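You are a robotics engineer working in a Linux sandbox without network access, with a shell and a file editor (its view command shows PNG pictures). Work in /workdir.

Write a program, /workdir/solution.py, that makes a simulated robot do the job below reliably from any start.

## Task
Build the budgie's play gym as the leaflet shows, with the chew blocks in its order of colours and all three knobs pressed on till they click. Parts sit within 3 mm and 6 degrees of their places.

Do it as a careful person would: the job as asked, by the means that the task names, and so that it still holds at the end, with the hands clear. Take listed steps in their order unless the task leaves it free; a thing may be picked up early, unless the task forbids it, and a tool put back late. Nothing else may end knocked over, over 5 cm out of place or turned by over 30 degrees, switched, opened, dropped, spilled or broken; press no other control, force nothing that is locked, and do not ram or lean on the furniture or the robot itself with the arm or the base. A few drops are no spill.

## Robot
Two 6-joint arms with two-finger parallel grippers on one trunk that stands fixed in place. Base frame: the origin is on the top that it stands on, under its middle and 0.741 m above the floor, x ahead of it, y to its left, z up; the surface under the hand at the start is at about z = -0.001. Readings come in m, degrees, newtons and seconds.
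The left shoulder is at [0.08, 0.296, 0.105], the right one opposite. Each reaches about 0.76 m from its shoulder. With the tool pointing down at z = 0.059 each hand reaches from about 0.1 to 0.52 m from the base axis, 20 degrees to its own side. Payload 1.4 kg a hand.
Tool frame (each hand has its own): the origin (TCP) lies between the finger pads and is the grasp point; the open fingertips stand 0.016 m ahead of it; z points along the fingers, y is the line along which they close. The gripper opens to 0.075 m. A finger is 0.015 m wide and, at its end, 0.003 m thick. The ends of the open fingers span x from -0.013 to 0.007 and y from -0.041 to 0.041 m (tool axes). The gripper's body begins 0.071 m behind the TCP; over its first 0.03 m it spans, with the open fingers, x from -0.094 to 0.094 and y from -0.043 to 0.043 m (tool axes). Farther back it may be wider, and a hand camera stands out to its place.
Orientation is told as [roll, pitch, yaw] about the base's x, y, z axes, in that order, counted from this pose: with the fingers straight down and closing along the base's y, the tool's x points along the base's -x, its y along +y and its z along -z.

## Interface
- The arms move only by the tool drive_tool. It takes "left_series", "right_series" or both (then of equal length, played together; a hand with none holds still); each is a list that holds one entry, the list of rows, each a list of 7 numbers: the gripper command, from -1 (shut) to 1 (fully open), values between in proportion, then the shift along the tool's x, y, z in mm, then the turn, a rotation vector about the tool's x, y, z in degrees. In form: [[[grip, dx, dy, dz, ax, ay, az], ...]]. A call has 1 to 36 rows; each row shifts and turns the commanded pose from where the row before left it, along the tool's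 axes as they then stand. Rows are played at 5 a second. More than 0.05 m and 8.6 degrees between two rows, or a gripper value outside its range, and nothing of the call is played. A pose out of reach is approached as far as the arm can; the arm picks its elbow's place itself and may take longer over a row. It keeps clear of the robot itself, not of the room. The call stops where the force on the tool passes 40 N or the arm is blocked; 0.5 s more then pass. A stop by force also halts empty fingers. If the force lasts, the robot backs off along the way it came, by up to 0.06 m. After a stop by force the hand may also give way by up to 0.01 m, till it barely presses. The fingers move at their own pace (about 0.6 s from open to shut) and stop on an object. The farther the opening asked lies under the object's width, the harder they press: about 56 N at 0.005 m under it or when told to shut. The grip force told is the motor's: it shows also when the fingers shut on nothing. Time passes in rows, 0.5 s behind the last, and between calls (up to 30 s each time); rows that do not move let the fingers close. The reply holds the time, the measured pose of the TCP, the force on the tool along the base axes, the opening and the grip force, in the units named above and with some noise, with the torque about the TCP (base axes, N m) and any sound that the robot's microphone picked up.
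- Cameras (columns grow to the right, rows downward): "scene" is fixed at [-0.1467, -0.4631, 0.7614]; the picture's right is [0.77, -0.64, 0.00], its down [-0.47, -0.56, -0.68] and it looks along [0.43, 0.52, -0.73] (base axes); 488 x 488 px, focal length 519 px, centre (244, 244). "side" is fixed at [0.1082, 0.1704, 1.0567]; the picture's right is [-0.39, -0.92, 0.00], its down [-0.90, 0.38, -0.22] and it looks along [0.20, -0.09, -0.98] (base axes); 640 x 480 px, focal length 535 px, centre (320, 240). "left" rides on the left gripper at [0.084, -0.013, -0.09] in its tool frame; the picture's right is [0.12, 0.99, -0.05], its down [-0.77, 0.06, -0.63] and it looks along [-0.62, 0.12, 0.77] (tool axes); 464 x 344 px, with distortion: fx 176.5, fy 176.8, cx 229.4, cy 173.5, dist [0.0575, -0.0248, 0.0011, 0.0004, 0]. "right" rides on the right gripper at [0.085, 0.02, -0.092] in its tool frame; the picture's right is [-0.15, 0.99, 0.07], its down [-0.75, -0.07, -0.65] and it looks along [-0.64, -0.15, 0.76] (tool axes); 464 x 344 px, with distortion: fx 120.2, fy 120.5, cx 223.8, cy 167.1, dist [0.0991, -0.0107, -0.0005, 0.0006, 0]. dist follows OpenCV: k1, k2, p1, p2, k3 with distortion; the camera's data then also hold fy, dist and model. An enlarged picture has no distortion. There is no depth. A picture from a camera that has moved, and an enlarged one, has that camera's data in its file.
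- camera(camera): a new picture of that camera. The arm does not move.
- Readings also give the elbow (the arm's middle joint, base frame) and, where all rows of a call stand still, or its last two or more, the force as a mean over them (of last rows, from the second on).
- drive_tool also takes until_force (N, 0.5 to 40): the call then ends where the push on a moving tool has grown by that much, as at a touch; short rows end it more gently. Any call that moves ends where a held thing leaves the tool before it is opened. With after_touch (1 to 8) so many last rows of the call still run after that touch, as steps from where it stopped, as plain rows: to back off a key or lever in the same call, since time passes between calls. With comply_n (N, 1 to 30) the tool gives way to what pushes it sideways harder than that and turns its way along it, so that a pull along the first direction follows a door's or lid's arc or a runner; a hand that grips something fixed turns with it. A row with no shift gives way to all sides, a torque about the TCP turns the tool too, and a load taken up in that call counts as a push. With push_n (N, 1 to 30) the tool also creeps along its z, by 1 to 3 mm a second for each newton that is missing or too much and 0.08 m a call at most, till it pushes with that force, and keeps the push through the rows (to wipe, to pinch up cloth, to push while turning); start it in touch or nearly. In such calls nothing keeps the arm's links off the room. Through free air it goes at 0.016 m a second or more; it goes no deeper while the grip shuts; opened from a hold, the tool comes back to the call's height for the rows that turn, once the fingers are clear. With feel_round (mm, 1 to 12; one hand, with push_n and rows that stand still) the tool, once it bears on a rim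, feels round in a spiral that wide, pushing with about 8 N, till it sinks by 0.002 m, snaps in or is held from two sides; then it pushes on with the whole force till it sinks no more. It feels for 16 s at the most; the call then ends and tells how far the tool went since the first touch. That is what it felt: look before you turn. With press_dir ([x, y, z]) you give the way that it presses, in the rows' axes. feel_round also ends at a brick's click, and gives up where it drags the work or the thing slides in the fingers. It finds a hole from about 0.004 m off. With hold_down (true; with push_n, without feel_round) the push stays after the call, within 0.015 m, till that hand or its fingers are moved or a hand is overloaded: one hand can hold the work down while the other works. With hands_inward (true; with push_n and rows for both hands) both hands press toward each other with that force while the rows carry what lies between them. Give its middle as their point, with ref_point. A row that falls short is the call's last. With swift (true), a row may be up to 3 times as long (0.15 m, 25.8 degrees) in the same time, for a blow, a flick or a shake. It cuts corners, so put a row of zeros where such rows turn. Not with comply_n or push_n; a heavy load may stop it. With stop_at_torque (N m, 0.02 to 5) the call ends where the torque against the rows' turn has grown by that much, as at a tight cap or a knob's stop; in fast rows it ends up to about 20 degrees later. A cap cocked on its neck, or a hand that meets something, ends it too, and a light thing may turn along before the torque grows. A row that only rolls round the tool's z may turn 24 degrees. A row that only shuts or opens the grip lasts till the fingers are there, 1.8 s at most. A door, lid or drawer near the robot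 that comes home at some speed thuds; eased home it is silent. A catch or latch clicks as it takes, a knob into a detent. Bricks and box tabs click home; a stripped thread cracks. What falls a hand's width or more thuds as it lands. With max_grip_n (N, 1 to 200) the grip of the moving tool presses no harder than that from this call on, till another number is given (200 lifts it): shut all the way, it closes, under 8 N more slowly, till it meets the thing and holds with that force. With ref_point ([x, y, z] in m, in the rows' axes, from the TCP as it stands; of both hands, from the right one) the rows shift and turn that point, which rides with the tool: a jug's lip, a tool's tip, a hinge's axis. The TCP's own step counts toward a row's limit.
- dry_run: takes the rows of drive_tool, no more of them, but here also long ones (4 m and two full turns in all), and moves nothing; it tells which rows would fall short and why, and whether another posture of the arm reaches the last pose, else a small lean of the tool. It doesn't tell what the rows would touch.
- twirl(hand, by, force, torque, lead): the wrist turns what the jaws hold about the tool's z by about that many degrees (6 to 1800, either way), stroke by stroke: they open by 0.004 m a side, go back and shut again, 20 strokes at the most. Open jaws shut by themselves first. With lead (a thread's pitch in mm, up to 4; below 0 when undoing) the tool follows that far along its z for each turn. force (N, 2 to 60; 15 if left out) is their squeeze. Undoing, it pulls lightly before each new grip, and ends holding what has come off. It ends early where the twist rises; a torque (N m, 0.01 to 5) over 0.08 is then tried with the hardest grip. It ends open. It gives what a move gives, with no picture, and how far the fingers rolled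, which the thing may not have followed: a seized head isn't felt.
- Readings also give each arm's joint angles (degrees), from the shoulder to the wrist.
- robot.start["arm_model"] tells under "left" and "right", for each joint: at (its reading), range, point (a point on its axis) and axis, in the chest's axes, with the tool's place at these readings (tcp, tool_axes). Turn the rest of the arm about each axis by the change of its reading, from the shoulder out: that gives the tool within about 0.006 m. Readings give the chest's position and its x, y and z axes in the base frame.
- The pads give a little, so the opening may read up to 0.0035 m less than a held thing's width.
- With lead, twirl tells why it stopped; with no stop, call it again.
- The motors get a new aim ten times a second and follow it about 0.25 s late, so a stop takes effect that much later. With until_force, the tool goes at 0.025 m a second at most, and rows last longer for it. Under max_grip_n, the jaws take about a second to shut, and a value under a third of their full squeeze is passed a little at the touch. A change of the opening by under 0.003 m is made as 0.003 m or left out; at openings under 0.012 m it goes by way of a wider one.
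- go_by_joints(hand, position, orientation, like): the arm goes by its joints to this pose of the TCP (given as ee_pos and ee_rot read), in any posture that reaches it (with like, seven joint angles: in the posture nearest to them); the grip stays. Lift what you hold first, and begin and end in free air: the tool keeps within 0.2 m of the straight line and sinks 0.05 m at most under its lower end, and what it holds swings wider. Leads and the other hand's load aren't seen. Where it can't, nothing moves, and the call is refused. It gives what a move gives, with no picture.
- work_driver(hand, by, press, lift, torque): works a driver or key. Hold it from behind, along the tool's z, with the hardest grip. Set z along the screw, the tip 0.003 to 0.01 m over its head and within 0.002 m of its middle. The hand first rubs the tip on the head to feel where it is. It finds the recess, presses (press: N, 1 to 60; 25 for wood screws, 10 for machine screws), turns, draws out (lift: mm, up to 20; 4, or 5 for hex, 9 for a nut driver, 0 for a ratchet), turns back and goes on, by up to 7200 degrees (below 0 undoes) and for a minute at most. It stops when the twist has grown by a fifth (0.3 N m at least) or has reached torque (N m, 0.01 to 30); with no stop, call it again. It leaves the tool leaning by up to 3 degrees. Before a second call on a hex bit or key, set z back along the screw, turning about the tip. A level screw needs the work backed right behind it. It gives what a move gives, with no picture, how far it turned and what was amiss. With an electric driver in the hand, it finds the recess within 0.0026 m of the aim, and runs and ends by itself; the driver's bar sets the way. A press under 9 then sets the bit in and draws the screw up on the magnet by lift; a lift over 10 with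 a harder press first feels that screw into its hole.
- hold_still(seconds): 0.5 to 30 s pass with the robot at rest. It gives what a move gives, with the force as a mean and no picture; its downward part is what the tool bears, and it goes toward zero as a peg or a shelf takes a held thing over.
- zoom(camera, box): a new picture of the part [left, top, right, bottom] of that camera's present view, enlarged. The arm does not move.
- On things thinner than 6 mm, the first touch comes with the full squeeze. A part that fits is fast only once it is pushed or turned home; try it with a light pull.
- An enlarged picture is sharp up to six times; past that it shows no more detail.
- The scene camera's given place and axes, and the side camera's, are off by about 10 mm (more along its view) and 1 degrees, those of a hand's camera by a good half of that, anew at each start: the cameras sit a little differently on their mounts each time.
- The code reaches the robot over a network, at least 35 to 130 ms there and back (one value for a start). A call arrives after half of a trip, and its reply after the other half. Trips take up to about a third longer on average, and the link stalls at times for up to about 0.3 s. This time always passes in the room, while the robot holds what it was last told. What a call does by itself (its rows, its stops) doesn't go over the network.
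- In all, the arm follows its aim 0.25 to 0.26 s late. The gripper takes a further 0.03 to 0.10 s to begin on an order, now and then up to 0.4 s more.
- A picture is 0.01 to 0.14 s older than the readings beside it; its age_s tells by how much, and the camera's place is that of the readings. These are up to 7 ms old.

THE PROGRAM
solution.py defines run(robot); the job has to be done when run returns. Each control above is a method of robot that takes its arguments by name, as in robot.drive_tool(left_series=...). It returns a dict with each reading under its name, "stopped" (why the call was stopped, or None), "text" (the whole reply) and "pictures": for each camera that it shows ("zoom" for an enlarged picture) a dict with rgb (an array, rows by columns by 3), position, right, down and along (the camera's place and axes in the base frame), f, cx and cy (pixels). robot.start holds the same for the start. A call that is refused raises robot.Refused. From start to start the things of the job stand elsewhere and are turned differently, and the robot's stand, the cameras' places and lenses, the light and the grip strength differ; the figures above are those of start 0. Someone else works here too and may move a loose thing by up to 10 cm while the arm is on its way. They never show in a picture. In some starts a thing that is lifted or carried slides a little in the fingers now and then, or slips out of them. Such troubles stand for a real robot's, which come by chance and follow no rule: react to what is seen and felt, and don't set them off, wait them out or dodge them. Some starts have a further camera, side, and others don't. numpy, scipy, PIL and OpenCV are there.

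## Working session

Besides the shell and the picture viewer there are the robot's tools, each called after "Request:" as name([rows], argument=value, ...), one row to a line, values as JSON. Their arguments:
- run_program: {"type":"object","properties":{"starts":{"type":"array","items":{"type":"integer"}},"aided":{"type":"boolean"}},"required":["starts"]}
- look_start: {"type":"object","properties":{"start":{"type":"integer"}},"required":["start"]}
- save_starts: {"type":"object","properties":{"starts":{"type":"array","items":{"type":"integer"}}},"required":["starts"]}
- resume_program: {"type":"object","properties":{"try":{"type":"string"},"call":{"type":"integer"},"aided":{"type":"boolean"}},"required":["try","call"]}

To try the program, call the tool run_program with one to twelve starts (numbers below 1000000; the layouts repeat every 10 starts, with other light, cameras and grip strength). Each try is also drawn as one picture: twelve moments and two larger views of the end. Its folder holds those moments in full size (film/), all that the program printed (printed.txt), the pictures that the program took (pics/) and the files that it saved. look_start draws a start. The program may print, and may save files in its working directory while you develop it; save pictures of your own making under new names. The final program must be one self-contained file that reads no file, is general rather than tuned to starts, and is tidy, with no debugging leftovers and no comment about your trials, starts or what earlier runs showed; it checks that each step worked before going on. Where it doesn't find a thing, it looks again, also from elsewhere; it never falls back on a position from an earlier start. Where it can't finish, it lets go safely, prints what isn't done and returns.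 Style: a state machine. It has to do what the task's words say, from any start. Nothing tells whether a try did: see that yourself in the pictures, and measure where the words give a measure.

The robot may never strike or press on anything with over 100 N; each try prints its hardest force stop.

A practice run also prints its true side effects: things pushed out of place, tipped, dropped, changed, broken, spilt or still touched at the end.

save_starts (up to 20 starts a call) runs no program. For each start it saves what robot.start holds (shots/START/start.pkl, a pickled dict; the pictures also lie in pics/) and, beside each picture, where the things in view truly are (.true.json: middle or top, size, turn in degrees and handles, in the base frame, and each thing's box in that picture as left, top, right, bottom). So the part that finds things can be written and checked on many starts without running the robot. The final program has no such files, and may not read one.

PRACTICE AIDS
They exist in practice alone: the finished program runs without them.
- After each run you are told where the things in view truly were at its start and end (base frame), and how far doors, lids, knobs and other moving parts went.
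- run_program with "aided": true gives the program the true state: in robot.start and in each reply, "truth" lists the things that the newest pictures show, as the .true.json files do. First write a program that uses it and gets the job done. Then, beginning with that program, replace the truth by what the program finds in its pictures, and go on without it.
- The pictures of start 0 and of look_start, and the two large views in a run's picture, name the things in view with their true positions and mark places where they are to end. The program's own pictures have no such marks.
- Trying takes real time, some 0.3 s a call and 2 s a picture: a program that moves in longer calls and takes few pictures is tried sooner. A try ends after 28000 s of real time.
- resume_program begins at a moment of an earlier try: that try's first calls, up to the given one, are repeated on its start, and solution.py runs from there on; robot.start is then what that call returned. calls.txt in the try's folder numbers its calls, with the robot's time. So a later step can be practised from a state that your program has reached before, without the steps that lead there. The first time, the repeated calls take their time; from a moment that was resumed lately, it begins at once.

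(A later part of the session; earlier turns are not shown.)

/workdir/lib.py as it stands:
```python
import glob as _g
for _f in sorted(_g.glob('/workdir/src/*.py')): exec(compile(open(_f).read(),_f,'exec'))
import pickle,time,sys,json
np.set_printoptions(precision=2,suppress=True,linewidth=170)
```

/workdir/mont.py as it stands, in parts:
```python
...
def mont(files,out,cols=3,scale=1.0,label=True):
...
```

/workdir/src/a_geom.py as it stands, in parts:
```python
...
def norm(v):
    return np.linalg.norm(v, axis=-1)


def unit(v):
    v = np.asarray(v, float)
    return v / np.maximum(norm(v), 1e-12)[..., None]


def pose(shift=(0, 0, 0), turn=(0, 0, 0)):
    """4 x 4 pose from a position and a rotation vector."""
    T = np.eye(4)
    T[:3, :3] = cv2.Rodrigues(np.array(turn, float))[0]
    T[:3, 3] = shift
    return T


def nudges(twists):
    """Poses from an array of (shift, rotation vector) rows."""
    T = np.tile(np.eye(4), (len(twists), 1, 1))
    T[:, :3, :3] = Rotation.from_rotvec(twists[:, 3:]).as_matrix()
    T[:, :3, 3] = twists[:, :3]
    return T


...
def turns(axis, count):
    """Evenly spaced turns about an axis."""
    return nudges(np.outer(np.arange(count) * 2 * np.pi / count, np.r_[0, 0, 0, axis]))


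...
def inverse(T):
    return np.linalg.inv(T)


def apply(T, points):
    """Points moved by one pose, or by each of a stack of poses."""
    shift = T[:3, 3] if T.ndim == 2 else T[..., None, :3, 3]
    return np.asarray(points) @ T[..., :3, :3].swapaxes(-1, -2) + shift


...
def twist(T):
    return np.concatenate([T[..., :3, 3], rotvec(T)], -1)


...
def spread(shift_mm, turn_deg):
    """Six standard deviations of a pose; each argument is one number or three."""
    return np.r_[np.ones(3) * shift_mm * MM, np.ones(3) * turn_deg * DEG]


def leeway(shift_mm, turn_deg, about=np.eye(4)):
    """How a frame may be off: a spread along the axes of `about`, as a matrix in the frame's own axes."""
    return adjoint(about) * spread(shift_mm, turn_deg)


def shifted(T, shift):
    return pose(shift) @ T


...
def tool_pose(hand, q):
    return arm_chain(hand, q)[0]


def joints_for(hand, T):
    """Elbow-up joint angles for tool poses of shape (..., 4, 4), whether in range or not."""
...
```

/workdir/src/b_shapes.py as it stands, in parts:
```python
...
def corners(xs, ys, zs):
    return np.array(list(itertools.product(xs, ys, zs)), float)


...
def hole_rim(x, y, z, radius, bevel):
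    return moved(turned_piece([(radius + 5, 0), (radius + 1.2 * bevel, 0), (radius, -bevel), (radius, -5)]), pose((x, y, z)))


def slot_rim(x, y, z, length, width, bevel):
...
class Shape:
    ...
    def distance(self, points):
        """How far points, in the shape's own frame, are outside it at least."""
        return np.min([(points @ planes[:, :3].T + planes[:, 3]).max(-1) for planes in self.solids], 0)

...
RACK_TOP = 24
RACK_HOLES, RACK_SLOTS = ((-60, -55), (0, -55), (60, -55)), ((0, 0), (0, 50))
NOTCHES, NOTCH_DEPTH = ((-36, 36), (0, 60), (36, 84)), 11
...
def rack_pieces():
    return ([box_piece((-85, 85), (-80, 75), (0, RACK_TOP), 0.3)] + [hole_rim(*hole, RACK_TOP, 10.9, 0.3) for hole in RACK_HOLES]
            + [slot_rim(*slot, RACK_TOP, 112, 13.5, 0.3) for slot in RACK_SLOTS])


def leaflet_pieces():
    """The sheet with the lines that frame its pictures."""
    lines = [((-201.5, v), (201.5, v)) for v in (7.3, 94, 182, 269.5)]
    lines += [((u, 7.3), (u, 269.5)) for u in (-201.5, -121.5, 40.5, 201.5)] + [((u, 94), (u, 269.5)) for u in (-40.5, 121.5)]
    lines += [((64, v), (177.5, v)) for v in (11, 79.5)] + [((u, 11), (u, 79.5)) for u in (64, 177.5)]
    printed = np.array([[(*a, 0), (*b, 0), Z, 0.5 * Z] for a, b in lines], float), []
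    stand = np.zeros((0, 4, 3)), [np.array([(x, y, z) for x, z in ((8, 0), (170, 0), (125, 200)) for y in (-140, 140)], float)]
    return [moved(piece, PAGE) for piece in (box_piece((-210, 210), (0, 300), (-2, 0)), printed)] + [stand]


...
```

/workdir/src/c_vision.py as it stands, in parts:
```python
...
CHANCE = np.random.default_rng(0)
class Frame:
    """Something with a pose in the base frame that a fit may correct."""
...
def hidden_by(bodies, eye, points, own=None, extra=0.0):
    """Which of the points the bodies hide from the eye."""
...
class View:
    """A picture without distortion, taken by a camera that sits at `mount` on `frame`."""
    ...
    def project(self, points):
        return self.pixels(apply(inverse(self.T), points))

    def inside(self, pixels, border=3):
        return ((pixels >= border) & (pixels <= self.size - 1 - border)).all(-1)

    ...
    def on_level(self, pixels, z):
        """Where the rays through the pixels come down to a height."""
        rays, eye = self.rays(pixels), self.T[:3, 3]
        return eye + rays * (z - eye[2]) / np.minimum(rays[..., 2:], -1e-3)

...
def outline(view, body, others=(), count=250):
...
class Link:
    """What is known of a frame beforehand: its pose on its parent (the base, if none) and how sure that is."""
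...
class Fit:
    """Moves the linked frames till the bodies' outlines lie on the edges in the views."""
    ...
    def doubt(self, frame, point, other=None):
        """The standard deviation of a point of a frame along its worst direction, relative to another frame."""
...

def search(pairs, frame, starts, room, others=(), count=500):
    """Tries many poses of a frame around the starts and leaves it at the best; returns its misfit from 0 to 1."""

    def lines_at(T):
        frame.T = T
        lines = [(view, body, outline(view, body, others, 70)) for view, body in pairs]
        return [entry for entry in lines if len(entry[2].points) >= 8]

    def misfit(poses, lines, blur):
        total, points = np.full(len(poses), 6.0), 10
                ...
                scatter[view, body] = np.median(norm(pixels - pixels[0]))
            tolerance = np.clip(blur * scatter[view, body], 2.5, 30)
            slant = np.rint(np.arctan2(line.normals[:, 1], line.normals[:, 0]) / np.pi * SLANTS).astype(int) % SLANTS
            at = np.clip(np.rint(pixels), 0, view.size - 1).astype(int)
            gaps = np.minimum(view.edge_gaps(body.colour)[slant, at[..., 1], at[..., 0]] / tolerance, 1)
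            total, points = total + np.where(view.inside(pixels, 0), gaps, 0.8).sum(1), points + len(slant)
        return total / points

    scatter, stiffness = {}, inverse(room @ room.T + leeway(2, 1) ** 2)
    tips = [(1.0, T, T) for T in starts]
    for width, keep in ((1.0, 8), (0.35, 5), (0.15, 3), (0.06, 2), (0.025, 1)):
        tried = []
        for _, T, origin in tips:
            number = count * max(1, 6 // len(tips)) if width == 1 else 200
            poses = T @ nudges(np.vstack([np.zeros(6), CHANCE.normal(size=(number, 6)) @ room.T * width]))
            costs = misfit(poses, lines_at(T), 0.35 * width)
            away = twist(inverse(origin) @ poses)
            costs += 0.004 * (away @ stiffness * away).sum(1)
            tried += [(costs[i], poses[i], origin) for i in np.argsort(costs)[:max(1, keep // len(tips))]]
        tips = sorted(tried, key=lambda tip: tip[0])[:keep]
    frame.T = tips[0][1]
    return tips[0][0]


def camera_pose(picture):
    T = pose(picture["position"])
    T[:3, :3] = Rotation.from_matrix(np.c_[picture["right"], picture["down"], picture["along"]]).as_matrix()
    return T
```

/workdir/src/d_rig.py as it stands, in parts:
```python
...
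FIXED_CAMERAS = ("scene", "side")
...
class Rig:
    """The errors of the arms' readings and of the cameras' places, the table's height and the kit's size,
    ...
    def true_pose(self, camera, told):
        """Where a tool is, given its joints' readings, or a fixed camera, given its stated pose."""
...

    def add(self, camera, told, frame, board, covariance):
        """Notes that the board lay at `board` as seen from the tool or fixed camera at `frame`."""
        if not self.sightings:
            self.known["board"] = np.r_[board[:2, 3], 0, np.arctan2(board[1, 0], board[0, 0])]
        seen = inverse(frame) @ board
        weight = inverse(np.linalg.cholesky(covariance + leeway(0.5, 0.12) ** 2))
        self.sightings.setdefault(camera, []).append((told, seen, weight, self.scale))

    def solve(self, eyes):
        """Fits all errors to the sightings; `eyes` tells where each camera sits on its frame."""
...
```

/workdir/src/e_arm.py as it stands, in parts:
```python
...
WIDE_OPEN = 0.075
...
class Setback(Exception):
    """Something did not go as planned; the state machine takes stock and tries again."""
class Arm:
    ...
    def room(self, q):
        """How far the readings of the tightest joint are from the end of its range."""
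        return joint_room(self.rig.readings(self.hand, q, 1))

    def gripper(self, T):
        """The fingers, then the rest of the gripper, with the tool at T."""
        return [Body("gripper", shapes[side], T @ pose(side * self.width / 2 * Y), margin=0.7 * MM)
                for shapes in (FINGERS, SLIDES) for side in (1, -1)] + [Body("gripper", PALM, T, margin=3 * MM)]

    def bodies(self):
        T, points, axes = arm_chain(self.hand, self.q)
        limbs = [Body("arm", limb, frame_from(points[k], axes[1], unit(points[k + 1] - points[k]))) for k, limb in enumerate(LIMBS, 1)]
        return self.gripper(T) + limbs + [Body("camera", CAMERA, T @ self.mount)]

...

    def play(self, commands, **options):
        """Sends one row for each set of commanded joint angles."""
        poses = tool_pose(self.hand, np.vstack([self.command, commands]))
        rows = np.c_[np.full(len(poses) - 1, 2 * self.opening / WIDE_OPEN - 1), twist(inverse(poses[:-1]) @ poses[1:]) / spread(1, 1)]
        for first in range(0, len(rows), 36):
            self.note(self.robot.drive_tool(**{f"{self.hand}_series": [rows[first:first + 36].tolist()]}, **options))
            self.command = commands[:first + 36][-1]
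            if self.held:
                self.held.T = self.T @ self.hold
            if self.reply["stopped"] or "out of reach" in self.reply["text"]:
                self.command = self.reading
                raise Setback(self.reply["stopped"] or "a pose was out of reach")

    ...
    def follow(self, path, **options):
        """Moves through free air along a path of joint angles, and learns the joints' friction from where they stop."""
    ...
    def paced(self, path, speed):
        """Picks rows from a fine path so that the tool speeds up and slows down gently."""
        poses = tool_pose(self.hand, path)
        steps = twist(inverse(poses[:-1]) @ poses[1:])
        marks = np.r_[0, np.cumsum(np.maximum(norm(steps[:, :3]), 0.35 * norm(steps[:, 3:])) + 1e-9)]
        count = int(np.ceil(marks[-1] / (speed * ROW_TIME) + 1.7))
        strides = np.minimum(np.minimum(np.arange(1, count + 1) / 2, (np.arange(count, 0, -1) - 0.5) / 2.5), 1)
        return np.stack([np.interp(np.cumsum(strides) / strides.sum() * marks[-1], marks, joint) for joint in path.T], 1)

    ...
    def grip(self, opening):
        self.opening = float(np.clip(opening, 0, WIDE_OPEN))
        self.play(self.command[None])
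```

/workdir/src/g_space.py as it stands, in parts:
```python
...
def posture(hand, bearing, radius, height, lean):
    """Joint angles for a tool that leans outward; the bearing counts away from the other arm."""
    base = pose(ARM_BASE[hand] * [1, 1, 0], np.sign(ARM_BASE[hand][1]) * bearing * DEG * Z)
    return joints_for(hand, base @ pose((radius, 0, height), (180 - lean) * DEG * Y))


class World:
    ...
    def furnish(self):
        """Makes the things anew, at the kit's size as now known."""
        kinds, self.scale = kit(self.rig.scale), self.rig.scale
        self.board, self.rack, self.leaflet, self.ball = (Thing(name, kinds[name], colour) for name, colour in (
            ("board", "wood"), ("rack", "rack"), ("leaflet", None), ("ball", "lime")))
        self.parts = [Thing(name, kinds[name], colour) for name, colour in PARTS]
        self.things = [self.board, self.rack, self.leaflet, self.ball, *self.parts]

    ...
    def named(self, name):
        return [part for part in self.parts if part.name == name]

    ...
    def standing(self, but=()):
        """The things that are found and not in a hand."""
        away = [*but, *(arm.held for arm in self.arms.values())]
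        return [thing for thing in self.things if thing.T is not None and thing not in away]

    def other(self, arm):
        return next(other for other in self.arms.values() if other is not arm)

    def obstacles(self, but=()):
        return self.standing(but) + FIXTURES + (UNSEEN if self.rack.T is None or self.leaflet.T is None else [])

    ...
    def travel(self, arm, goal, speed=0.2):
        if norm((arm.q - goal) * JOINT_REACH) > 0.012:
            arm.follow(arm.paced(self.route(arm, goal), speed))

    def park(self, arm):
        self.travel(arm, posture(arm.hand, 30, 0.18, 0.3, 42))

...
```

```bash
cd /workdir && cat > src/h_eyes.py <<'E'


# ---------------------------------------------------------------- finding things

CUBE = corners((-1, 1), (-1, 1), (-1, 1))
FOUND = 0.55  # the share of its outline that a thing must show


def within_reach(points):
    return (points[..., 0] > -0.06) & (np.hypot(points[..., 0] - 0.06, np.abs(points[..., 1]) - 0.3) < 0.7)


class Eyes:
    def __init__(self, robot, world):
        self.robot, self.world, self.rig, self.arms = robot, world, world.rig, world.arms
        self.lenses = robot.start["pictures"]
        self.fixed = [camera for camera in FIXED_CAMERAS if camera in self.lenses]
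        self.frames = {camera: Frame(None) for camera in self.lenses}

    def raw_pixels(self, camera, seen):
        """Where points, given in a camera's frame, lie in its plain picture, from 0 to 1."""
        lens = self.lenses[camera]
        flat = seen[..., :2] / np.maximum(seen[..., 2:], norm(seen[..., :2])[..., None] / 2.2)
        k1, k2 = lens.get("dist", (0, 0))[:2]
        square = (flat ** 2).sum(-1, keepdims=True)
        return (flat * np.maximum(1 + k1 * square + k2 * square ** 2, 0.85) * lens["f"] + [lens["cx"], lens["cy"]]) / lens["rgb"].shape[1::-1]

    def snap(self, camera, points=None, pad=0.0):
        """A new picture, enlarged to the points with so much room around them."""
        frame, arm, size = self.frames[camera], self.arms.get(camera), self.lenses[camera]["rgb"].shape[1::-1]
        frame.T, mount = (arm.T, arm.mount) if arm else (self.rig.true_pose(camera, camera_pose(self.lenses[camera])), UPRIGHT)
        middle, half = np.full(2, 0.5), 0.5
        if points is not None:
            around = (np.reshape(points, (-1, 1, 3)) + pad * unit(CUBE)).reshape(-1, 3)
            pixels = np.clip(self.raw_pixels(camera, apply(inverse(frame.T @ mount), around)), 0, 1)
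            half = max(np.ptp(pixels, axis=0).max() / 2, 1 / 12)
            middle = np.clip((pixels.min(0) + pixels.max(0)) / 2, half, 1 - half)
        box = np.rint(np.r_[(middle - half) * size, (middle + half) * size]).astype(int)
        picture = self.robot.zoom(camera=camera, box=box.tolist())["pictures"]["zoom"]
        if arm:
            arm.reading = joints_for(camera, camera_pose(picture) @ inverse(arm.told_mount))
            frame.T = arm.T
        blockers = [body for other in self.arms.values() for body in (other.gripper(other.T) if other is arm else other.bodies())]
        return View(picture, frame, mount, blockers + FIXTURES)

    def sighting_poses(self, arm, points, count=1500):
        """Free postures of an arm, and how well its camera would see each point from each."""
        low, high = np.array([[-100, -45, 55, 30, -35, -80], [100, 45, 150, 84, 35, 80]]) * DEG
        q = CHANCE.uniform(low, high, (8 * count, 6))
        T = tool_pose(arm.hand, q)
        q = q[(T[:, 2, 2] < -0.7) & (T[:, 2, 3] > 0.09) & (T[:, 2, 3] < 0.32) & (T[:, 0, 3] > 0.03) & (np.abs(T[:, 1, 3]) < 0.5)][:count]
        seen = apply(inverse(tool_pose(arm.hand, q) @ arm.mount), points)
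        shown = (np.abs(self.raw_pixels(arm.hand, seen) - 0.5) < 0.44).all(-1) & (seen[..., 1] < 0.02 * seen[..., 2])
        sight = shown * np.minimum(0.33 / norm(seen), 1) ** 2
        useful = np.argsort(-sight.sum(1))[:count // 2]
        gaps, heights = self.world.gaps(arm, q[useful], arm.width, self.world.obstacles())
        free = useful[(gaps > 0.035) & (heights > 0.08)]
        return q[free], sight[free]

    def face(self, points, weights=None, arms=None):
        """Takes a hand's camera to where it sees most of the points, and returns that camera."""
        weights, offers = np.ones(len(points)) if weights is None else weights, []
        for arm in arms or self.arms.values():
            postures, sight = self.sighting_poses(arm, points)
            ease = 1 / (1 + 0.3 * norm((postures - arm.q) * JOINT_REACH))
            for i in np.argsort(-sight @ weights * ease)[:60:5]:
                eye = (tool_pose(arm.hand, postures[i]) @ arm.mount)[:3, 3]
                hidden = hidden_by(self.world.standing() + FIXTURES, eye, points + 0.01 * unit(eye - points))
                offers.append((sight[i] * ~hidden @ weights * ease[i], arm, postures[i]))
        _, arm, q = max(offers, key=lambda offer: offer[0])
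        self.world.go(arm, q)
        return arm.hand

    def spots(self, view, thing):
        """Places where the picture shows a patch of the thing's colour and size that nothing known accounts for."""
        mask, eye, board = view.mask(thing.colour or "wood").copy(), view.T[:3, 3], self.world.board
        rows, columns = mask.nonzero()
        height = apply(thing.kind.rests[0], thing.kind.anchor)[2]
        ground = view.on_level(np.c_[columns, rows], self.rig.table + min(height, 0.02))
        known = self.world.standing([thing] if thing.colour in ("wood", "rack", None) else [thing, board])
        taken = ~within_reach(ground)
        taken[~taken] = hidden_by(known + view.blockers, eye, ground[~taken], extra=3 * MM)
        mask[rows[taken], columns[taken]] = 0
        _, _, stats, middles = cv2.connectedComponentsWithStats(cv2.morphologyEx(mask, cv2.MORPH_CLOSE, np.ones((3, 3), np.uint8)))
        places = view.on_level(middles[1:], self.rig.table + height)
        if board.T is not None and thing in self.world.parts:
            raised = view.on_level(middles[1:], self.rig.table + board.shape.high[2] + height)
            places = np.where(board.shape.distance(apply(inverse(board.T), raised - height * Z))[:, None] < 4 * MM, raised, places)
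        sizes = np.log(stats[1:, cv2.CC_STAT_AREA] * (apply(inverse(view.T), places)[:, 2] / view.f) ** 2 / thing.kind.patch)
        return [places[i] - height * Z for i in np.argsort(np.abs(sizes))[:5] if -1.9 < sizes[i] < 1.3 and stats[1 + i, cv2.CC_STAT_AREA] > 8]

    def identify(self, view, thing, spot, rests):
        """Fits the thing in every turn near a spot. It stays in the best, if that is good enough."""
        ray, unsure = unit(spot - view.T[:3, 3]), 1 if self.rig.sightings else 8
        yaws = [-0.5, -0.25, 0, 0.25, 0.5] if thing is self.world.leaflet else np.arange(12) * 30 * DEG
        others, best = self.world.standing(), (FOUND, None)
        for rest in rests:
            level = inverse(rest) @ pose(apply(rest, thing.kind.anchor))
            rooms = [leeway(shift, (unsure ** 0.5 / 2, unsure ** 0.5 / 2, turn), level) for shift, turn in ((2 + 130 * thing.shape.radius, 11), (3, 3))]
            turned = [pose(spot, yaw * Z) @ rest for yaw in yaws]
            for starts in (turned[:6], turned[6:]) if len(turned) > 6 and len(thing.kind.symmetries) == 1 else (turned[:6],):
                search([(view, thing)], thing, starts, rooms[0] * [1, 1, 0, 1, 1, 1], others, depth=3 * unsure * MM * ray)
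                rooms[1][:3, 2] = 4 * unsure * MM * ray @ thing.T[:3, :3]
                share = Fit([(view, thing)], [Link(thing, rooms[1])], others).share(thing)
                best = max(best, (share, thing.T), key=lambda entry: entry[0])
        thing.T = best[1]
        return thing.T is not None

    def scan(self, camera, wanted, thorough=False):
        """Looks for the wanted things in one camera's present view, and returns that view."""
        view, absent = self.snap(camera), set()
        for thing in wanted:
            if thing.T is None and (thing.name, thing.colour) not in absent:
                for spot in self.spots(view, thing):
                    whole = apply(shifted(thing.kind.rests[0], spot), thing.shape.middle)
                    close = self.snap(camera, whole, thing.shape.radius + 0.025)
                    if self.identify(close, thing, spot, thing.kind.rests[:None if thorough else 1]):
                        if thing is not self.world.rack or self.take_in_rack(close):
                            break
                else:
                    absent.add((thing.name, thing.colour))
        return view

    def find(self, wanted, near=None, thorough=False, looks=12):
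        """Looks with the fixed cameras, then with the hands' from ever new places, till all wanted things are found."""
        grid = corners(np.arange(0, 0.75, 0.05), np.arange(-0.8, 0.7, 0.05), [self.rig.table + 0.02])
        grid = grid[within_reach(grid)]
        hope = np.exp(-norm(grid - (0.3 * X if near is None else near)) / (0.5 if near is None else 0.1))
        for look in range(-len(self.fixed), looks):
            if all(thing.T is not None for thing in wanted):
                break
            view = self.scan(self.fixed[look] if look < 0 else self.face(grid, hope), [*wanted, self.world.ball], thorough or look > 5)
            seen = view.inside(view.project(grid), 15) & ~hidden_by(view.blockers + self.world.standing(), view.T[:3, 3], grid, extra=0.015)
            hope[seen] *= 0.3
        missing = [thing.name for thing in wanted if thing.T is None]
        if missing:
            raise Setback("not found: " + ", ".join(missing))

    def take_in_rack(self, view):
        """Finds which way round the rack stands and which post is in which of its holes."""
        world, rack = self.world, self.world.rack
        sides, tall, (short,) = world.named("ladder side"), world.named("swing post"), world.named("chew post")
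        group, first, best = [rack, *sides, *tall, short], rack.T, (FOUND, [None] * 6)
        for quarter, hole in itertools.product(turns(Z, 4), range(3)):
            rack.T = first @ quarter
            for part, place in zip(sides + tall[:hole] + [short] + tall[hole:], RACK_SLOTS + RACK_HOLES):
                part.T = world.on(rack, *place)
            links = [Link(rack, leeway(4, (0.5, 0.5, 2)))] + [Link(part, leeway((0.8, 0.8, 0.3), 0.4), rack) for part in group[1:]]
            fit = Fit([(view, body) for body in group], links, world.standing(), (1.5, 0.5, 0))
            shares = [fit.share(body) for body in group]
            best = max(best, (0.7 * np.mean(shares) + 0.3 * min(shares), [body.T for body in group]), key=lambda entry: entry[0])
        for body, T in zip(group, best[1]):
            body.T, body.base = T, None if T is None or body is rack else rack
        return rack.T is not None

    def calibrate_mount(self, arm):
        """Finds where the camera sits on the hand from how it sees the fingers."""
        camera, pairs = Frame(arm.told_mount), []
        for opening in (0.016, 0.04, WIDE_OPEN):
            arm.grip(opening)
            reach = arm.width / 2 + 0.025
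            view = self.snap(arm.hand, apply(arm.T, corners((-0.03, 0.015), (-reach, reach), (-0.035, 0.03))))
            view.frame, view.mount, view.blockers = camera, UPRIGHT, arm.gripper(UPRIGHT)
            pairs += [(view, finger) for finger in view.blockers[:2]]
        search(pairs, camera, [camera.T], leeway(6, 0))
        fit = Fit(pairs, [Link(camera, leeway(30, 0.5), mean=arm.told_mount)], stages=(0.06, 0.03, 0.015, 0.005, 0))
        good = np.mean([fit.share(finger) for _, finger in pairs]) > FOUND
        arm.mount = camera.T if good else arm.mount
        return good

    def sight_board(self, camera):
        """Measures the board from where a camera now is, for the calibration."""
        board, arm = self.world.board, self.arms.get(camera)
        expected, view = board.T, self.snap(camera, board.box, 0.05)
        search([(view, board)], view.frame, [view.frame.T], leeway((8, 8, 14), 2.5 if arm else 1.2, view.mount), self.world.standing())
        fit = Fit([(view, board)], [Link(board, leeway(30, 10))], self.world.standing(), (0.2, 0.1, 0.05, 0.02, 0))
        good = fit.share(board) > FOUND and fit.doubt(board, board.shape.middle) < 2 * MM
        if good:
            told = arm.reading if arm else camera_pose(self.lenses[camera])
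            self.rig.add(camera, told, view.frame.T, board.T, fit.covariance, self.world.scale)
        board.T = expected
        return good

    def calibrate_arm(self, arm, count):
        """Sights the board from postures that differ as much as they can."""
        board = self.world.board
        postures, sight = self.sighting_poses(arm, (board.box[1::2] + board.middle) / 2, 3000)
        postures = postures[np.argsort(-sight.sum(1))[:max(len(postures) // 3, 20)]]
        visited = [told for told, *_ in self.rig.sightings.get(arm.hand, [])] + [arm.q]
        chosen = []
        for _ in range(count):
            chosen.append(postures[norm(postures[:, None] - np.array(visited + chosen)).min(1).argmax()])
        while chosen:
            self.world.go(arm, chosen.pop(norm((np.array(chosen) - arm.q) * JOINT_REACH).argmin()))
            self.sight_board(arm.hand)
E
python3 - <<'E'
p='/workdir/src/c_vision.py';s=open(p).read()
s=s.replace('''def search(pairs, frame, starts, room, others=(), count=500):
    """Tries many poses of a frame around the starts and leaves it at the best; returns its misfit from 0 to 1."""''','''def search(pairs, frame, starts, room, others=(), count=500, depth=np.zeros(3)):
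    """Tries many poses of a frame around the starts and leaves it at the best. They spread by the leeway `room`
    and along the base frame's vector `depth`."""''')
s=s.replace('''            costs = misfit(poses, lines_at(T), 0.35 * width)
            away = twist(inverse(origin) @ poses)
            costs += 0.004 * (away @ stiffness * away).sum(1)
            tried += [(costs[i], poses[i], origin) for i in np.argsort(costs)[:max(1, keep // len(tips))]]''','''            costs = misfit(poses, lines_at(poses[0]), 0.35 * width) + 0.004 * (aways ** 2).sum(1)
            tried += [(costs[i], poses[i], origin, aways[i]) for i in np.argsort(costs)[:max(1, keep // len(tips))]]''')
s=s.replace('''    scatter, stiffness = {}, inverse(room @ room.T + leeway(2, 1) ** 2)
    tips = [(1.0, T, T) for T in starts]''','''    scatter, free = {}, np.r_[room.any(0), depth.any()]
    tips = [(1.0, T, T, np.zeros(7)) for T in starts]''')
s=s.replace('''        for _, T, origin in tips:
            number = count * max(1, 6 // len(tips)) if width == 1 else 200
            poses = T @ nudges(np.vstack([np.zeros(6), CHANCE.normal(size=(number, 6)) @ room.T * width]))
''','''        for _, _, origin, away in tips:
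            number = count * max(1, 6 // len(tips)) if width == 1 else 200
            aways = away + np.vstack([np.zeros(7), CHANCE.normal(size=(number, 7)) * free * width])
            poses = origin @ nudges(aways[:, :6] @ room.T)
            poses[:, :3, 3] += aways[:, 6:] * depth
''')
s=s.replace('''    frame.T = tips[0][1]
    return tips[0][0]
''','''    frame.T = tips[0][1]
''')
open(p,'w').write(s)
p='/workdir/src/b_shapes.py';s=open(p).read()
s=s.replace("RACK_HOLES, RACK_SLOTS = ((-60, -55), (0, -55), (60, -55)), ((0, 0), (0, 50))","RACK_HOLES, RACK_SLOTS = ((-60, -55, 6), (0, -55, 6), (60, -55, 6)), ((0, 0, 12), (0, 50, 12))")
s=s.replace("hole_rim(*hole, RACK_TOP,","hole_rim(*hole[:2], RACK_TOP,").replace("slot_rim(*slot, RACK_TOP,","slot_rim(*slot[:2], RACK_TOP,")
open(p,'w').write(s)
p='/workdir/src/d_rig.py';s=open(p).read()
s=s.replace("def add(self, camera, told, frame, board, covariance):","def add(self, camera, told, frame, board, covariance, scale):").replace('"""Notes that the board lay at','"""Notes that a board of that scale lay at').replace("(told, seen, weight, self.scale))","(told, seen, weight, scale))")
open(p,'w').write(s)
E
cat > src/z_job.py <<'E'


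class Job:
    def __init__(self, robot):
        self.rig = Rig()
        self.arms = {hand: Arm(robot, hand, self.rig) for hand in HANDS}
        self.world = World(self.rig, self.arms)
        self.eyes = Eyes(robot, self.world)

    def wake(self):
        """Draws the hands back and finds how their cameras sit."""
        for arm in self.arms.values():
            bearing = arm.q[0] / DEG * np.sign(ARM_BASE[arm.hand][1])
            drawn_back = posture(arm.hand, bearing, 0.2, max(arm.T[2, 3], 0.17), 8)
            arm.follow(arm.paced(np.linspace(arm.q, drawn_back, 30), 0.15))
        for arm in self.arms.values():
            for bearing in (20, -20, 55):
                self.world.travel(arm, posture(arm.hand, bearing, 0.17, 0.13, -15))
                if self.eyes.calibrate_mount(arm):
                    break
            self.world.park(arm)

    def calibrate(self):
        world, eyes = self.world, self.eyes
        for count in (6, 6):
            eyes.find([world.board])
            for arm in self.arms.values():
                eyes.calibrate_arm(arm, count)
                world.park(arm)
            for camera in eyes.fixed:
                eyes.sight_board(camera)
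            self.rig.solve({camera: self.arms[camera].mount[:3, 3] if camera in HANDS else np.zeros(3) for camera in eyes.lenses})
            world.furnish()
            world.board.T = self.rig.board
            eyes.find([world.rack, world.leaflet], near=0.5 * X)
        eyes.find(world.parts)
E
cat > hooks.py <<'E'
import os
T0=time.time();LOG=[];NF=[0]
os.makedirs('fits',exist_ok=True)
def overlay(view,bodies,others=(),fit=None):
    im=view.rgb[:,:,::-1].copy()
    for b in bodies:
        if b.T is None: continue
        l=outline(view,b,others,count=160)
        for p in l.pixels: cv2.circle(im,tuple(np.rint(p*8).astype(int)),6,(255,255,0),-1,cv2.LINE_AA,3)
    return im
_fit=Fit.__init__
def fit_init(self,pairs,links,others=(),*a,**k):
    _fit(self,pairs,links,others,*a,**k)
    who=sys._getframe(1).f_code.co_name
    if who in('take_in_rack',): return
    NF[0]+=1
    views=list(dict.fromkeys(v for v,b in pairs));bodies=list(dict.fromkeys(b for v,b in pairs))
    txt=' '.join('%s %.2f'%(b.name,self.share(b)) for b in bodies)
    log('  fit',NF[0],who,txt)
    for i,v in enumerate(views):
        im=overlay(v,[b for vv,b in pairs if vv is v],others)
        cv2.putText(im,'%d %s'%(NF[0],txt),(3,14),0,.45,(0,255,255),1)
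        cv2.imwrite('fits/%04d_%d.jpg'%(NF[0],i),im,[cv2.IMWRITE_JPEG_QUALITY,88])
Fit.__init__=fit_init
LF=open('log.txt','w');CLK=[0,0]
def log(*a): print('%4d %6.1f'%(CLK[1],CLK[0]),*a,file=LF,flush=True)
class Spy:
    def __init__(s,robot,side=True):
        s._r=robot;s.start=dict(robot.start);s.Refused=robot.Refused
        if not side: s.start['pictures']={k:v for k,v in s.start['pictures'].items() if k!='side'}
        s.truth=robot.start.get('truth')
    def __getattr__(s,n):
        def f(**k):
            r=getattr(s._r,n)(**k);CLK[1]+=1;CLK[0]=r.get('clock',CLK[0])
            if r.get('stopped'): log('STOPPED',r['stopped'])
            return r
        return f
def state(job):
    w=job.world
    return dict(known=job.rig.known,sightings=job.rig.sightings,scale=w.scale,lenses=job.eyes.lenses,
        things=[(t.name,t.colour,t.T,None if t.base is None else w.things.index(t.base)) for t in w.things],
        arms={h:{k:v for k,v in a.__dict__.items() if k not in('robot','rig','held','reply')} for h,a in job.arms.items()},
        job={k:v for k,v in job.__dict__.items() if k in('order',)})
E
cat > solution.py <<'E'
exec(open('/workdir/lib.py').read());exec(open('/workdir/hooks.py').read())
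def run(robot):
    n=int(os.getcwd().split('start')[-1])
    spy=Spy(robot,side=n%2==0);job=Job(spy)
    try:
        job.wake();log('woke');job.calibrate()
    except Setback as e: print('SETBACK',e)
    pickle.dump((state(job),spy.truth),open('out.pkl','wb'))
    print('clock',CLK,'real %.0f'%(time.time()-T0),'cpu %.0f'%time.process_time(),'scale %.4f table %.4f'%(job.rig.scale,job.rig.table),{k:len(v) for k,v in job.rig.sightings.items()})
E
```

```text
(no output)
```

Request:
run_program(starts=[120,121], aided=true)

```text
start 120: the program crashed; ended at 93 s after 55 calls; force stops 0; side effects: none; picture: runs/011_start120/film.png
truly, at the start (base frame, m): play gym board middle [0.304, 0.16, 0.015], turned -174.0 degrees; swing post middle [0.485, 0.461, 0.103], turned -79.0 degrees; swing post middle [0.47, 0.34, 0.103], turned 99.0 degrees; top beam middle [0.214, 0.35, 0.006], turned 170.0 degrees; yellow swing middle [0.394, -0.272, 0.009], turned -78.0 degrees; ladder side middle [0.422, 0.407, 0.054], turned 83.0 degrees; ladder side middle [0.371, 0.413, 0.054], turned 83.0 degrees; ladder rung middle [0.162, 0.004, 0.006], turned -96.0 degrees; ladder rung middle [0.256, -0.044, 0.006], turned -99.0 degrees; ladder rung middle [0.204, -0.138, 0.006], turned -90.0 degrees; chew post middle [0.477, 0.4, 0.065], turned -113.0 degrees; orange chew block middle [0.447, -0.07, 0.009], turned -83.0 degrees; blue chew block middle [0.345, -0.116, 0.009], turned -23.0 degrees; green chew block middle [0.183, -0.315, 0.009], turned 71.0 degrees; pink chew block middle [0.502, -0.142, 0.009], turned -118.0 degrees; treat cup middle [0.398, -0.167, 0.017], turned -155.0 degrees
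truly, at the end (base frame, m): play gym board middle [0.304, 0.16, 0.015], turned -174.0 degrees; swing post middle [0.485, 0.461, 0.103], turned -79.0 degrees; swing post middle [0.47, 0.34, 0.103], turned 99.0 degrees; top beam middle [0.214, 0.35, 0.006], turned 170.0 degrees; yellow swing middle [0.394, -0.272, 0.009], turned -78.0 degrees; ladder side middle [0.422, 0.407, 0.054], turned 83.0 degrees; ladder side middle [0.371, 0.413, 0.054], turned 83.0 degrees; ladder rung middle [0.162, 0.004, 0.006], turned -96.0 degrees; ladder rung middle [0.256, -0.044, 0.006], turned -99.0 degrees; ladder rung middle [0.204, -0.138, 0.006], turned -90.0 degrees; chew post middle [0.477, 0.4, 0.065], turned -113.0 degrees; orange chew block middle [0.447, -0.07, 0.009], turned -83.0 degrees; blue chew block middle [0.345, -0.116, 0.009], turned -23.0 degrees; green chew block middle [0.183, -0.315, 0.009], turned 71.0 degrees; pink chew block middle [0.502, -0.142, 0.009], turned -118.0 degrees; treat cup middle [0.398, -0.167, 0.017], turned -155.0 degrees
Traceback (most recent call last):
  File "solution.py", line 6, in run
    job.wake();log('woke');job.calibrate()
                           ~~~~~~~~~~~~~^^
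  File "/workdir/src/z_job.py", line 28, in calibrate
    eyes.calibrate_arm(arm, count)
    ~~~~~~~~~~~~~~~~~~^^^^^^^^^^^^
  File "/workdir/src/h_eyes.py", line 194, in calibrate_arm
    self.world.go(arm, chosen.pop(norm((np.array(chosen) - arm.q) * JOINT_REACH).argmin()))
    ~~~~~~~~~~~~~^^^^^^^^^^^^^^^^^^^^^^^^^^^^^^^^^^^^^^^^^^^^^^^^^^^^^^^^^^^^^^^^^^^^^^^^^^
  File "/workdir/src/g_space.py", line 107, in go
    self.travel(arm, goal, speed)
    ~~~~~~~~~~~^^^^^^^^^^^^^^^^^^
  File "/workdir/src/g_space.py", line 100, in travel
    arm.follow(arm.paced(self.route(arm, goal), speed))
    ~~~~~~~~~~^^^^^^^^^^^^^^^^^^^^^^^^^^^^^^^^^^^^^^^^^
  File "/workdir/src/e_arm.py", line 98, in follow
    self.play(np.vstack([commands, commands[-1]]), **options)
    ~~~~~~~~~^^^^^^^^^^^^^^^^^^^^^^^^^^^^^^^^^^^^^^^^^^^^^^^^
  File "/workdir/src/e_arm.py", line 71, in play
    self.note(self.robot.drive_tool(**{f"{self.hand}_series": [rows[first:first + 36].tolist()]}, **options))
              ~~~~~~~~~~~~~~~~~~~~~^^^^^^^^^^^^^^^^^^^^^^^^^^^^^^^^^^^^^^^^^^^^^^^^^^^^^^^^^^^^^^^^^^^^^^^^^
  File "<string>", line 34, in f
Refused: row 8 steps farther than a row can; nothing moved

start 121: the program crashed; ended at 156 s after 102 calls; force stops 0; side effects: none; picture: runs/011_start121/film.png
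truly, at the start (base frame, m): play gym board middle [0.39, -0.235, 0.013], turned -69.0 degrees; swing post middle [0.438, 0.143, 0.095], turned 66.0 degrees; swing post middle [0.468, 0.034, 0.095], turned -122.0 degrees; top beam middle [0.144, -0.107, 0.004], turned -23.0 degrees; yellow swing middle [0.548, -0.481, 0.008], turned -52.0 degrees; ladder side middle [0.403, 0.075, 0.05], turned 105.0 degrees; ladder side middle [0.358, 0.062, 0.05], turned 105.0 degrees; ladder rung middle [0.252, -0.38, 0.005], turned -85.0 degrees; ladder rung middle [0.341, -0.453, 0.005], turned -58.0 degrees; ladder rung middle [0.414, -0.547, 0.005], turned -37.0 degrees; chew post middle [0.453, 0.088, 0.059], turned 86.0 degrees; orange chew block middle [0.546, -0.305, 0.007], turned -128.0 degrees; blue chew block middle [0.208, -0.582, 0.007], turned -78.0 degrees; green chew block middle [0.535, -0.372, 0.007], turned -72.0 degrees; pink chew block middle [0.189, -0.334, 0.007], turned 160.0 degrees; treat cup middle [0.406, -0.709, 0.015], turned -165.0 degrees
truly, at the end (base frame, m): play gym board middle [0.39, -0.235, 0.013], turned -69.0 degrees; swing post middle [0.438, 0.143, 0.095], turned 66.0 degrees; swing post middle [0.468, 0.034, 0.095], turned -122.0 degrees; top beam middle [0.144, -0.107, 0.004], turned -23.0 degrees; yellow swing middle [0.548, -0.481, 0.008], turned -52.0 degrees; ladder side middle [0.403, 0.075, 0.05], turned 105.0 degrees; ladder side middle [0.358, 0.062, 0.05], turned 105.0 degrees; ladder rung middle [0.252, -0.38, 0.005], turned -85.0 degrees; ladder rung middle [0.341, -0.453, 0.005], turned -58.0 degrees; ladder rung middle [0.414, -0.547, 0.005], turned -37.0 degrees; chew post middle [0.453, 0.088, 0.059], turned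 86.0 degrees; orange chew block middle [0.546, -0.305, 0.007], turned -128.0 degrees; blue chew block middle [0.208, -0.582, 0.007], turned -78.0 degrees; green chew block middle [0.535, -0.372, 0.007], turned -72.0 degrees; pink chew block middle [0.189, -0.334, 0.007], turned 160.0 degrees; treat cup middle [0.406, -0.709, 0.015], turned -165.0 degrees
Traceback (most recent call last):
  File "solution.py", line 6, in run
    job.wake();log('woke');job.calibrate()
                           ~~~~~~~~~~~~~^^
  File "/workdir/src/z_job.py", line 28, in calibrate
    eyes.calibrate_arm(arm, count)
    ~~~~~~~~~~~~~~~~~~^^^^^^^^^^^^
  File "/workdir/src/h_eyes.py", line 194, in calibrate_arm
    self.world.go(arm, chosen.pop(norm((np.array(chosen) - arm.q) * JOINT_REACH).argmin()))
    ~~~~~~~~~~~~~^^^^^^^^^^^^^^^^^^^^^^^^^^^^^^^^^^^^^^^^^^^^^^^^^^^^^^^^^^^^^^^^^^^^^^^^^^
  File "/workdir/src/g_space.py", line 107, in go
    self.travel(arm, goal, speed)
    ~~~~~~~~~~~^^^^^^^^^^^^^^^^^^
  File "/workdir/src/g_space.py", line 100, in travel
    arm.follow(arm.paced(self.route(arm, goal), speed))
    ~~~~~~~~~~^^^^^^^^^^^^^^^^^^^^^^^^^^^^^^^^^^^^^^^^^
  File "/workdir/src/e_arm.py", line 98, in follow
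    self.play(np.vstack([commands, commands[-1]]), **options)
    ~~~~~~~~~^^^^^^^^^^^^^^^^^^^^^^^^^^^^^^^^^^^^^^^^^^^^^^^^
  File "/workdir/src/e_arm.py", line 71, in play
    self.note(self.robot.drive_tool(**{f"{self.hand}_series": [rows[first:first + 36].tolist()]}, **options))
              ~~~~~~~~~~~~~~~~~~~~~^^^^^^^^^^^^^^^^^^^^^^^^^^^^^^^^^^^^^^^^^^^^^^^^^^^^^^^^^^^^^^^^^^^^^^^^^
  File "<string>", line 34, in f
Refused: row 1 steps farther than a row can; nothing moved
```

```bash
cd /workdir && python3 - <<'E'
p='/workdir/src/e_arm.py';s=open(p).read()
s=s.replace('''        poses = tool_pose(self.hand, np.vstack([self.command, commands]))
        rows = np.c_[np.full(len(poses) - 1, 2 * self.opening / WIDE_OPEN - 1), twist(inverse(poses[:-1]) @ poses[1:]) / spread(1, 1)]
''','''        stops = np.vstack([self.command, commands])
        cuts = 1 + (norm(self.steps(stops).reshape(-1, 2, 3)) / [0.047, 8.1 * DEG]).max(1).astype(int)
        commands = np.vstack([np.linspace(a, b, cut + 1)[1:] for a, b, cut in zip(stops, stops[1:], cuts)])
        rows = np.insert(self.steps(np.vstack([self.command, commands])) / spread(1, 1), 0, 2 * self.opening / WIDE_OPEN - 1, 1)
''')
s=s.replace('''    def play(self, commands, **options):
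        """Sends one row for each set of commanded joint angles."""''','''    def steps(self, path):
        """The tool's shift and turn from each set of joint angles to the next."""
        poses = tool_pose(self.hand, path)
        return twist(inverse(poses[:-1]) @ poses[1:])

    def play(self, commands, **options):
        """Sends a row for each set of commanded joint angles, or several where one would be too long."""''')
s=s.replace('''        poses = tool_pose(self.hand, path)
        steps = twist(inverse(poses[:-1]) @ poses[1:])
        marks''','''        steps = self.steps(path)
        marks''').replace("0.35 * norm(steps[:, 3:])","0.38 * norm(steps[:, 3:])")
open(p,'w').write(s)
E
cat runs/011_start121/log.txt; cat > m.sh <<'E'
#!/bin/bash
# m.sh run cols scale ids...
r=$1;c=$2;s=$3;shift 3;f=""
for i in "$@"; do f="$f $(ls runs/$r/fits/$(printf %04d $i)_*.jpg)"; done
python3 -c "
import sys;from mont import mont
mont(sys.argv[1:],'v/a.png',$c,$s,False)" $f
E
chmod +x m.sh; ./m.sh 011_start121 6 0.7 $(seq 3 26) 2>/dev/null
```

```text
   9   10.6   fit 1 calibrate_mount gripper 0.92 gripper 0.94 gripper 0.93 gripper 0.94 gripper 0.91 gripper 0.89
  17   21.6   fit 2 calibrate_mount gripper 0.91 gripper 0.70 gripper 0.83 gripper 0.71 gripper 0.81 gripper 0.74
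  18   25.9 woke
  20   25.9   fit 3 identify board 0.63
  20   25.9   fit 4 identify board 0.94
  22   30.1   fit 5 sight_board board 0.94
  24   34.3   fit 6 sight_board board 0.94
  26   39.2   fit 7 sight_board board 0.67
  28   42.6   fit 8 sight_board board 0.96
  30   46.3   fit 9 sight_board board 0.93
  32   50.5   fit 10 sight_board board 0.95
  35   59.5   fit 11 sight_board board 0.95
  37   61.8   fit 12 sight_board board 0.91
  39   64.5   fit 13 sight_board board 0.95
  41   67.6   fit 14 sight_board board 0.93
  43   73.7   fit 15 sight_board board 0.89
  45   78.1   fit 16 sight_board board 0.96
  47   81.1   fit 17 sight_board board 0.96
  49   81.1   fit 18 identify rack 0.10
  49   81.1   fit 19 identify rack 0.11
  50   81.1   fit 20 identify leaflet 0.50
  51   81.1   fit 21 identify leaflet 0.12
  52   81.1   fit 22 identify leaflet 0.47
  53   81.1   fit 23 identify leaflet 0.14
  57   90.7   fit 24 identify rack 0.54
  57   90.7   fit 25 identify rack 0.50
  58   90.7   fit 26 identify rack 0.15
  58   90.7   fit 27 identify rack 0.13
  59   90.7   fit 28 identify leaflet 0.39
  60   90.7   fit 29 identify leaflet 0.35
  61   90.7   fit 30 identify ball 0.66
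  64   93.6   fit 31 identify rack 0.22
  64   93.6   fit 32 identify rack 0.23
  65   93.6   fit 33 identify rack 0.57
  65   93.6   fit 34 identify rack 0.48
  66   93.6   fit 35 identify leaflet 0.13
  67   93.6   fit 36 identify leaflet 0.48
  68   93.6   fit 37 identify leaflet 0.33
  71   97.6   fit 38 identify leaflet 0.52
  72   97.6   fit 39 identify leaflet 0.20
  73   97.6   fit 40 identify leaflet 0.19
  74   97.6   fit 41 identify leaflet 0.10
  77  100.4   fit 42 identify leaflet 0.55
  80  109.3   fit 43 sight_board board 0.94
  82  113.1   fit 44 sight_board board 0.94
  84  117.1   fit 45 sight_board board 0.93
  86  120.3   fit 46 sight_board board 0.92
  88  124.1   fit 47 sight_board board 0.94
  90  129.9   fit 48 sight_board board 0.94
  93  139.9   fit 49 sight_board board 0.93
  95  145.1   fit 50 sight_board board 0.95
  97  148.4   fit 51 sight_board board 0.95
  99  152.2   fit 52 sight_board board 0.94
 101  155.6   fit 53 sight_board board 0.94
```

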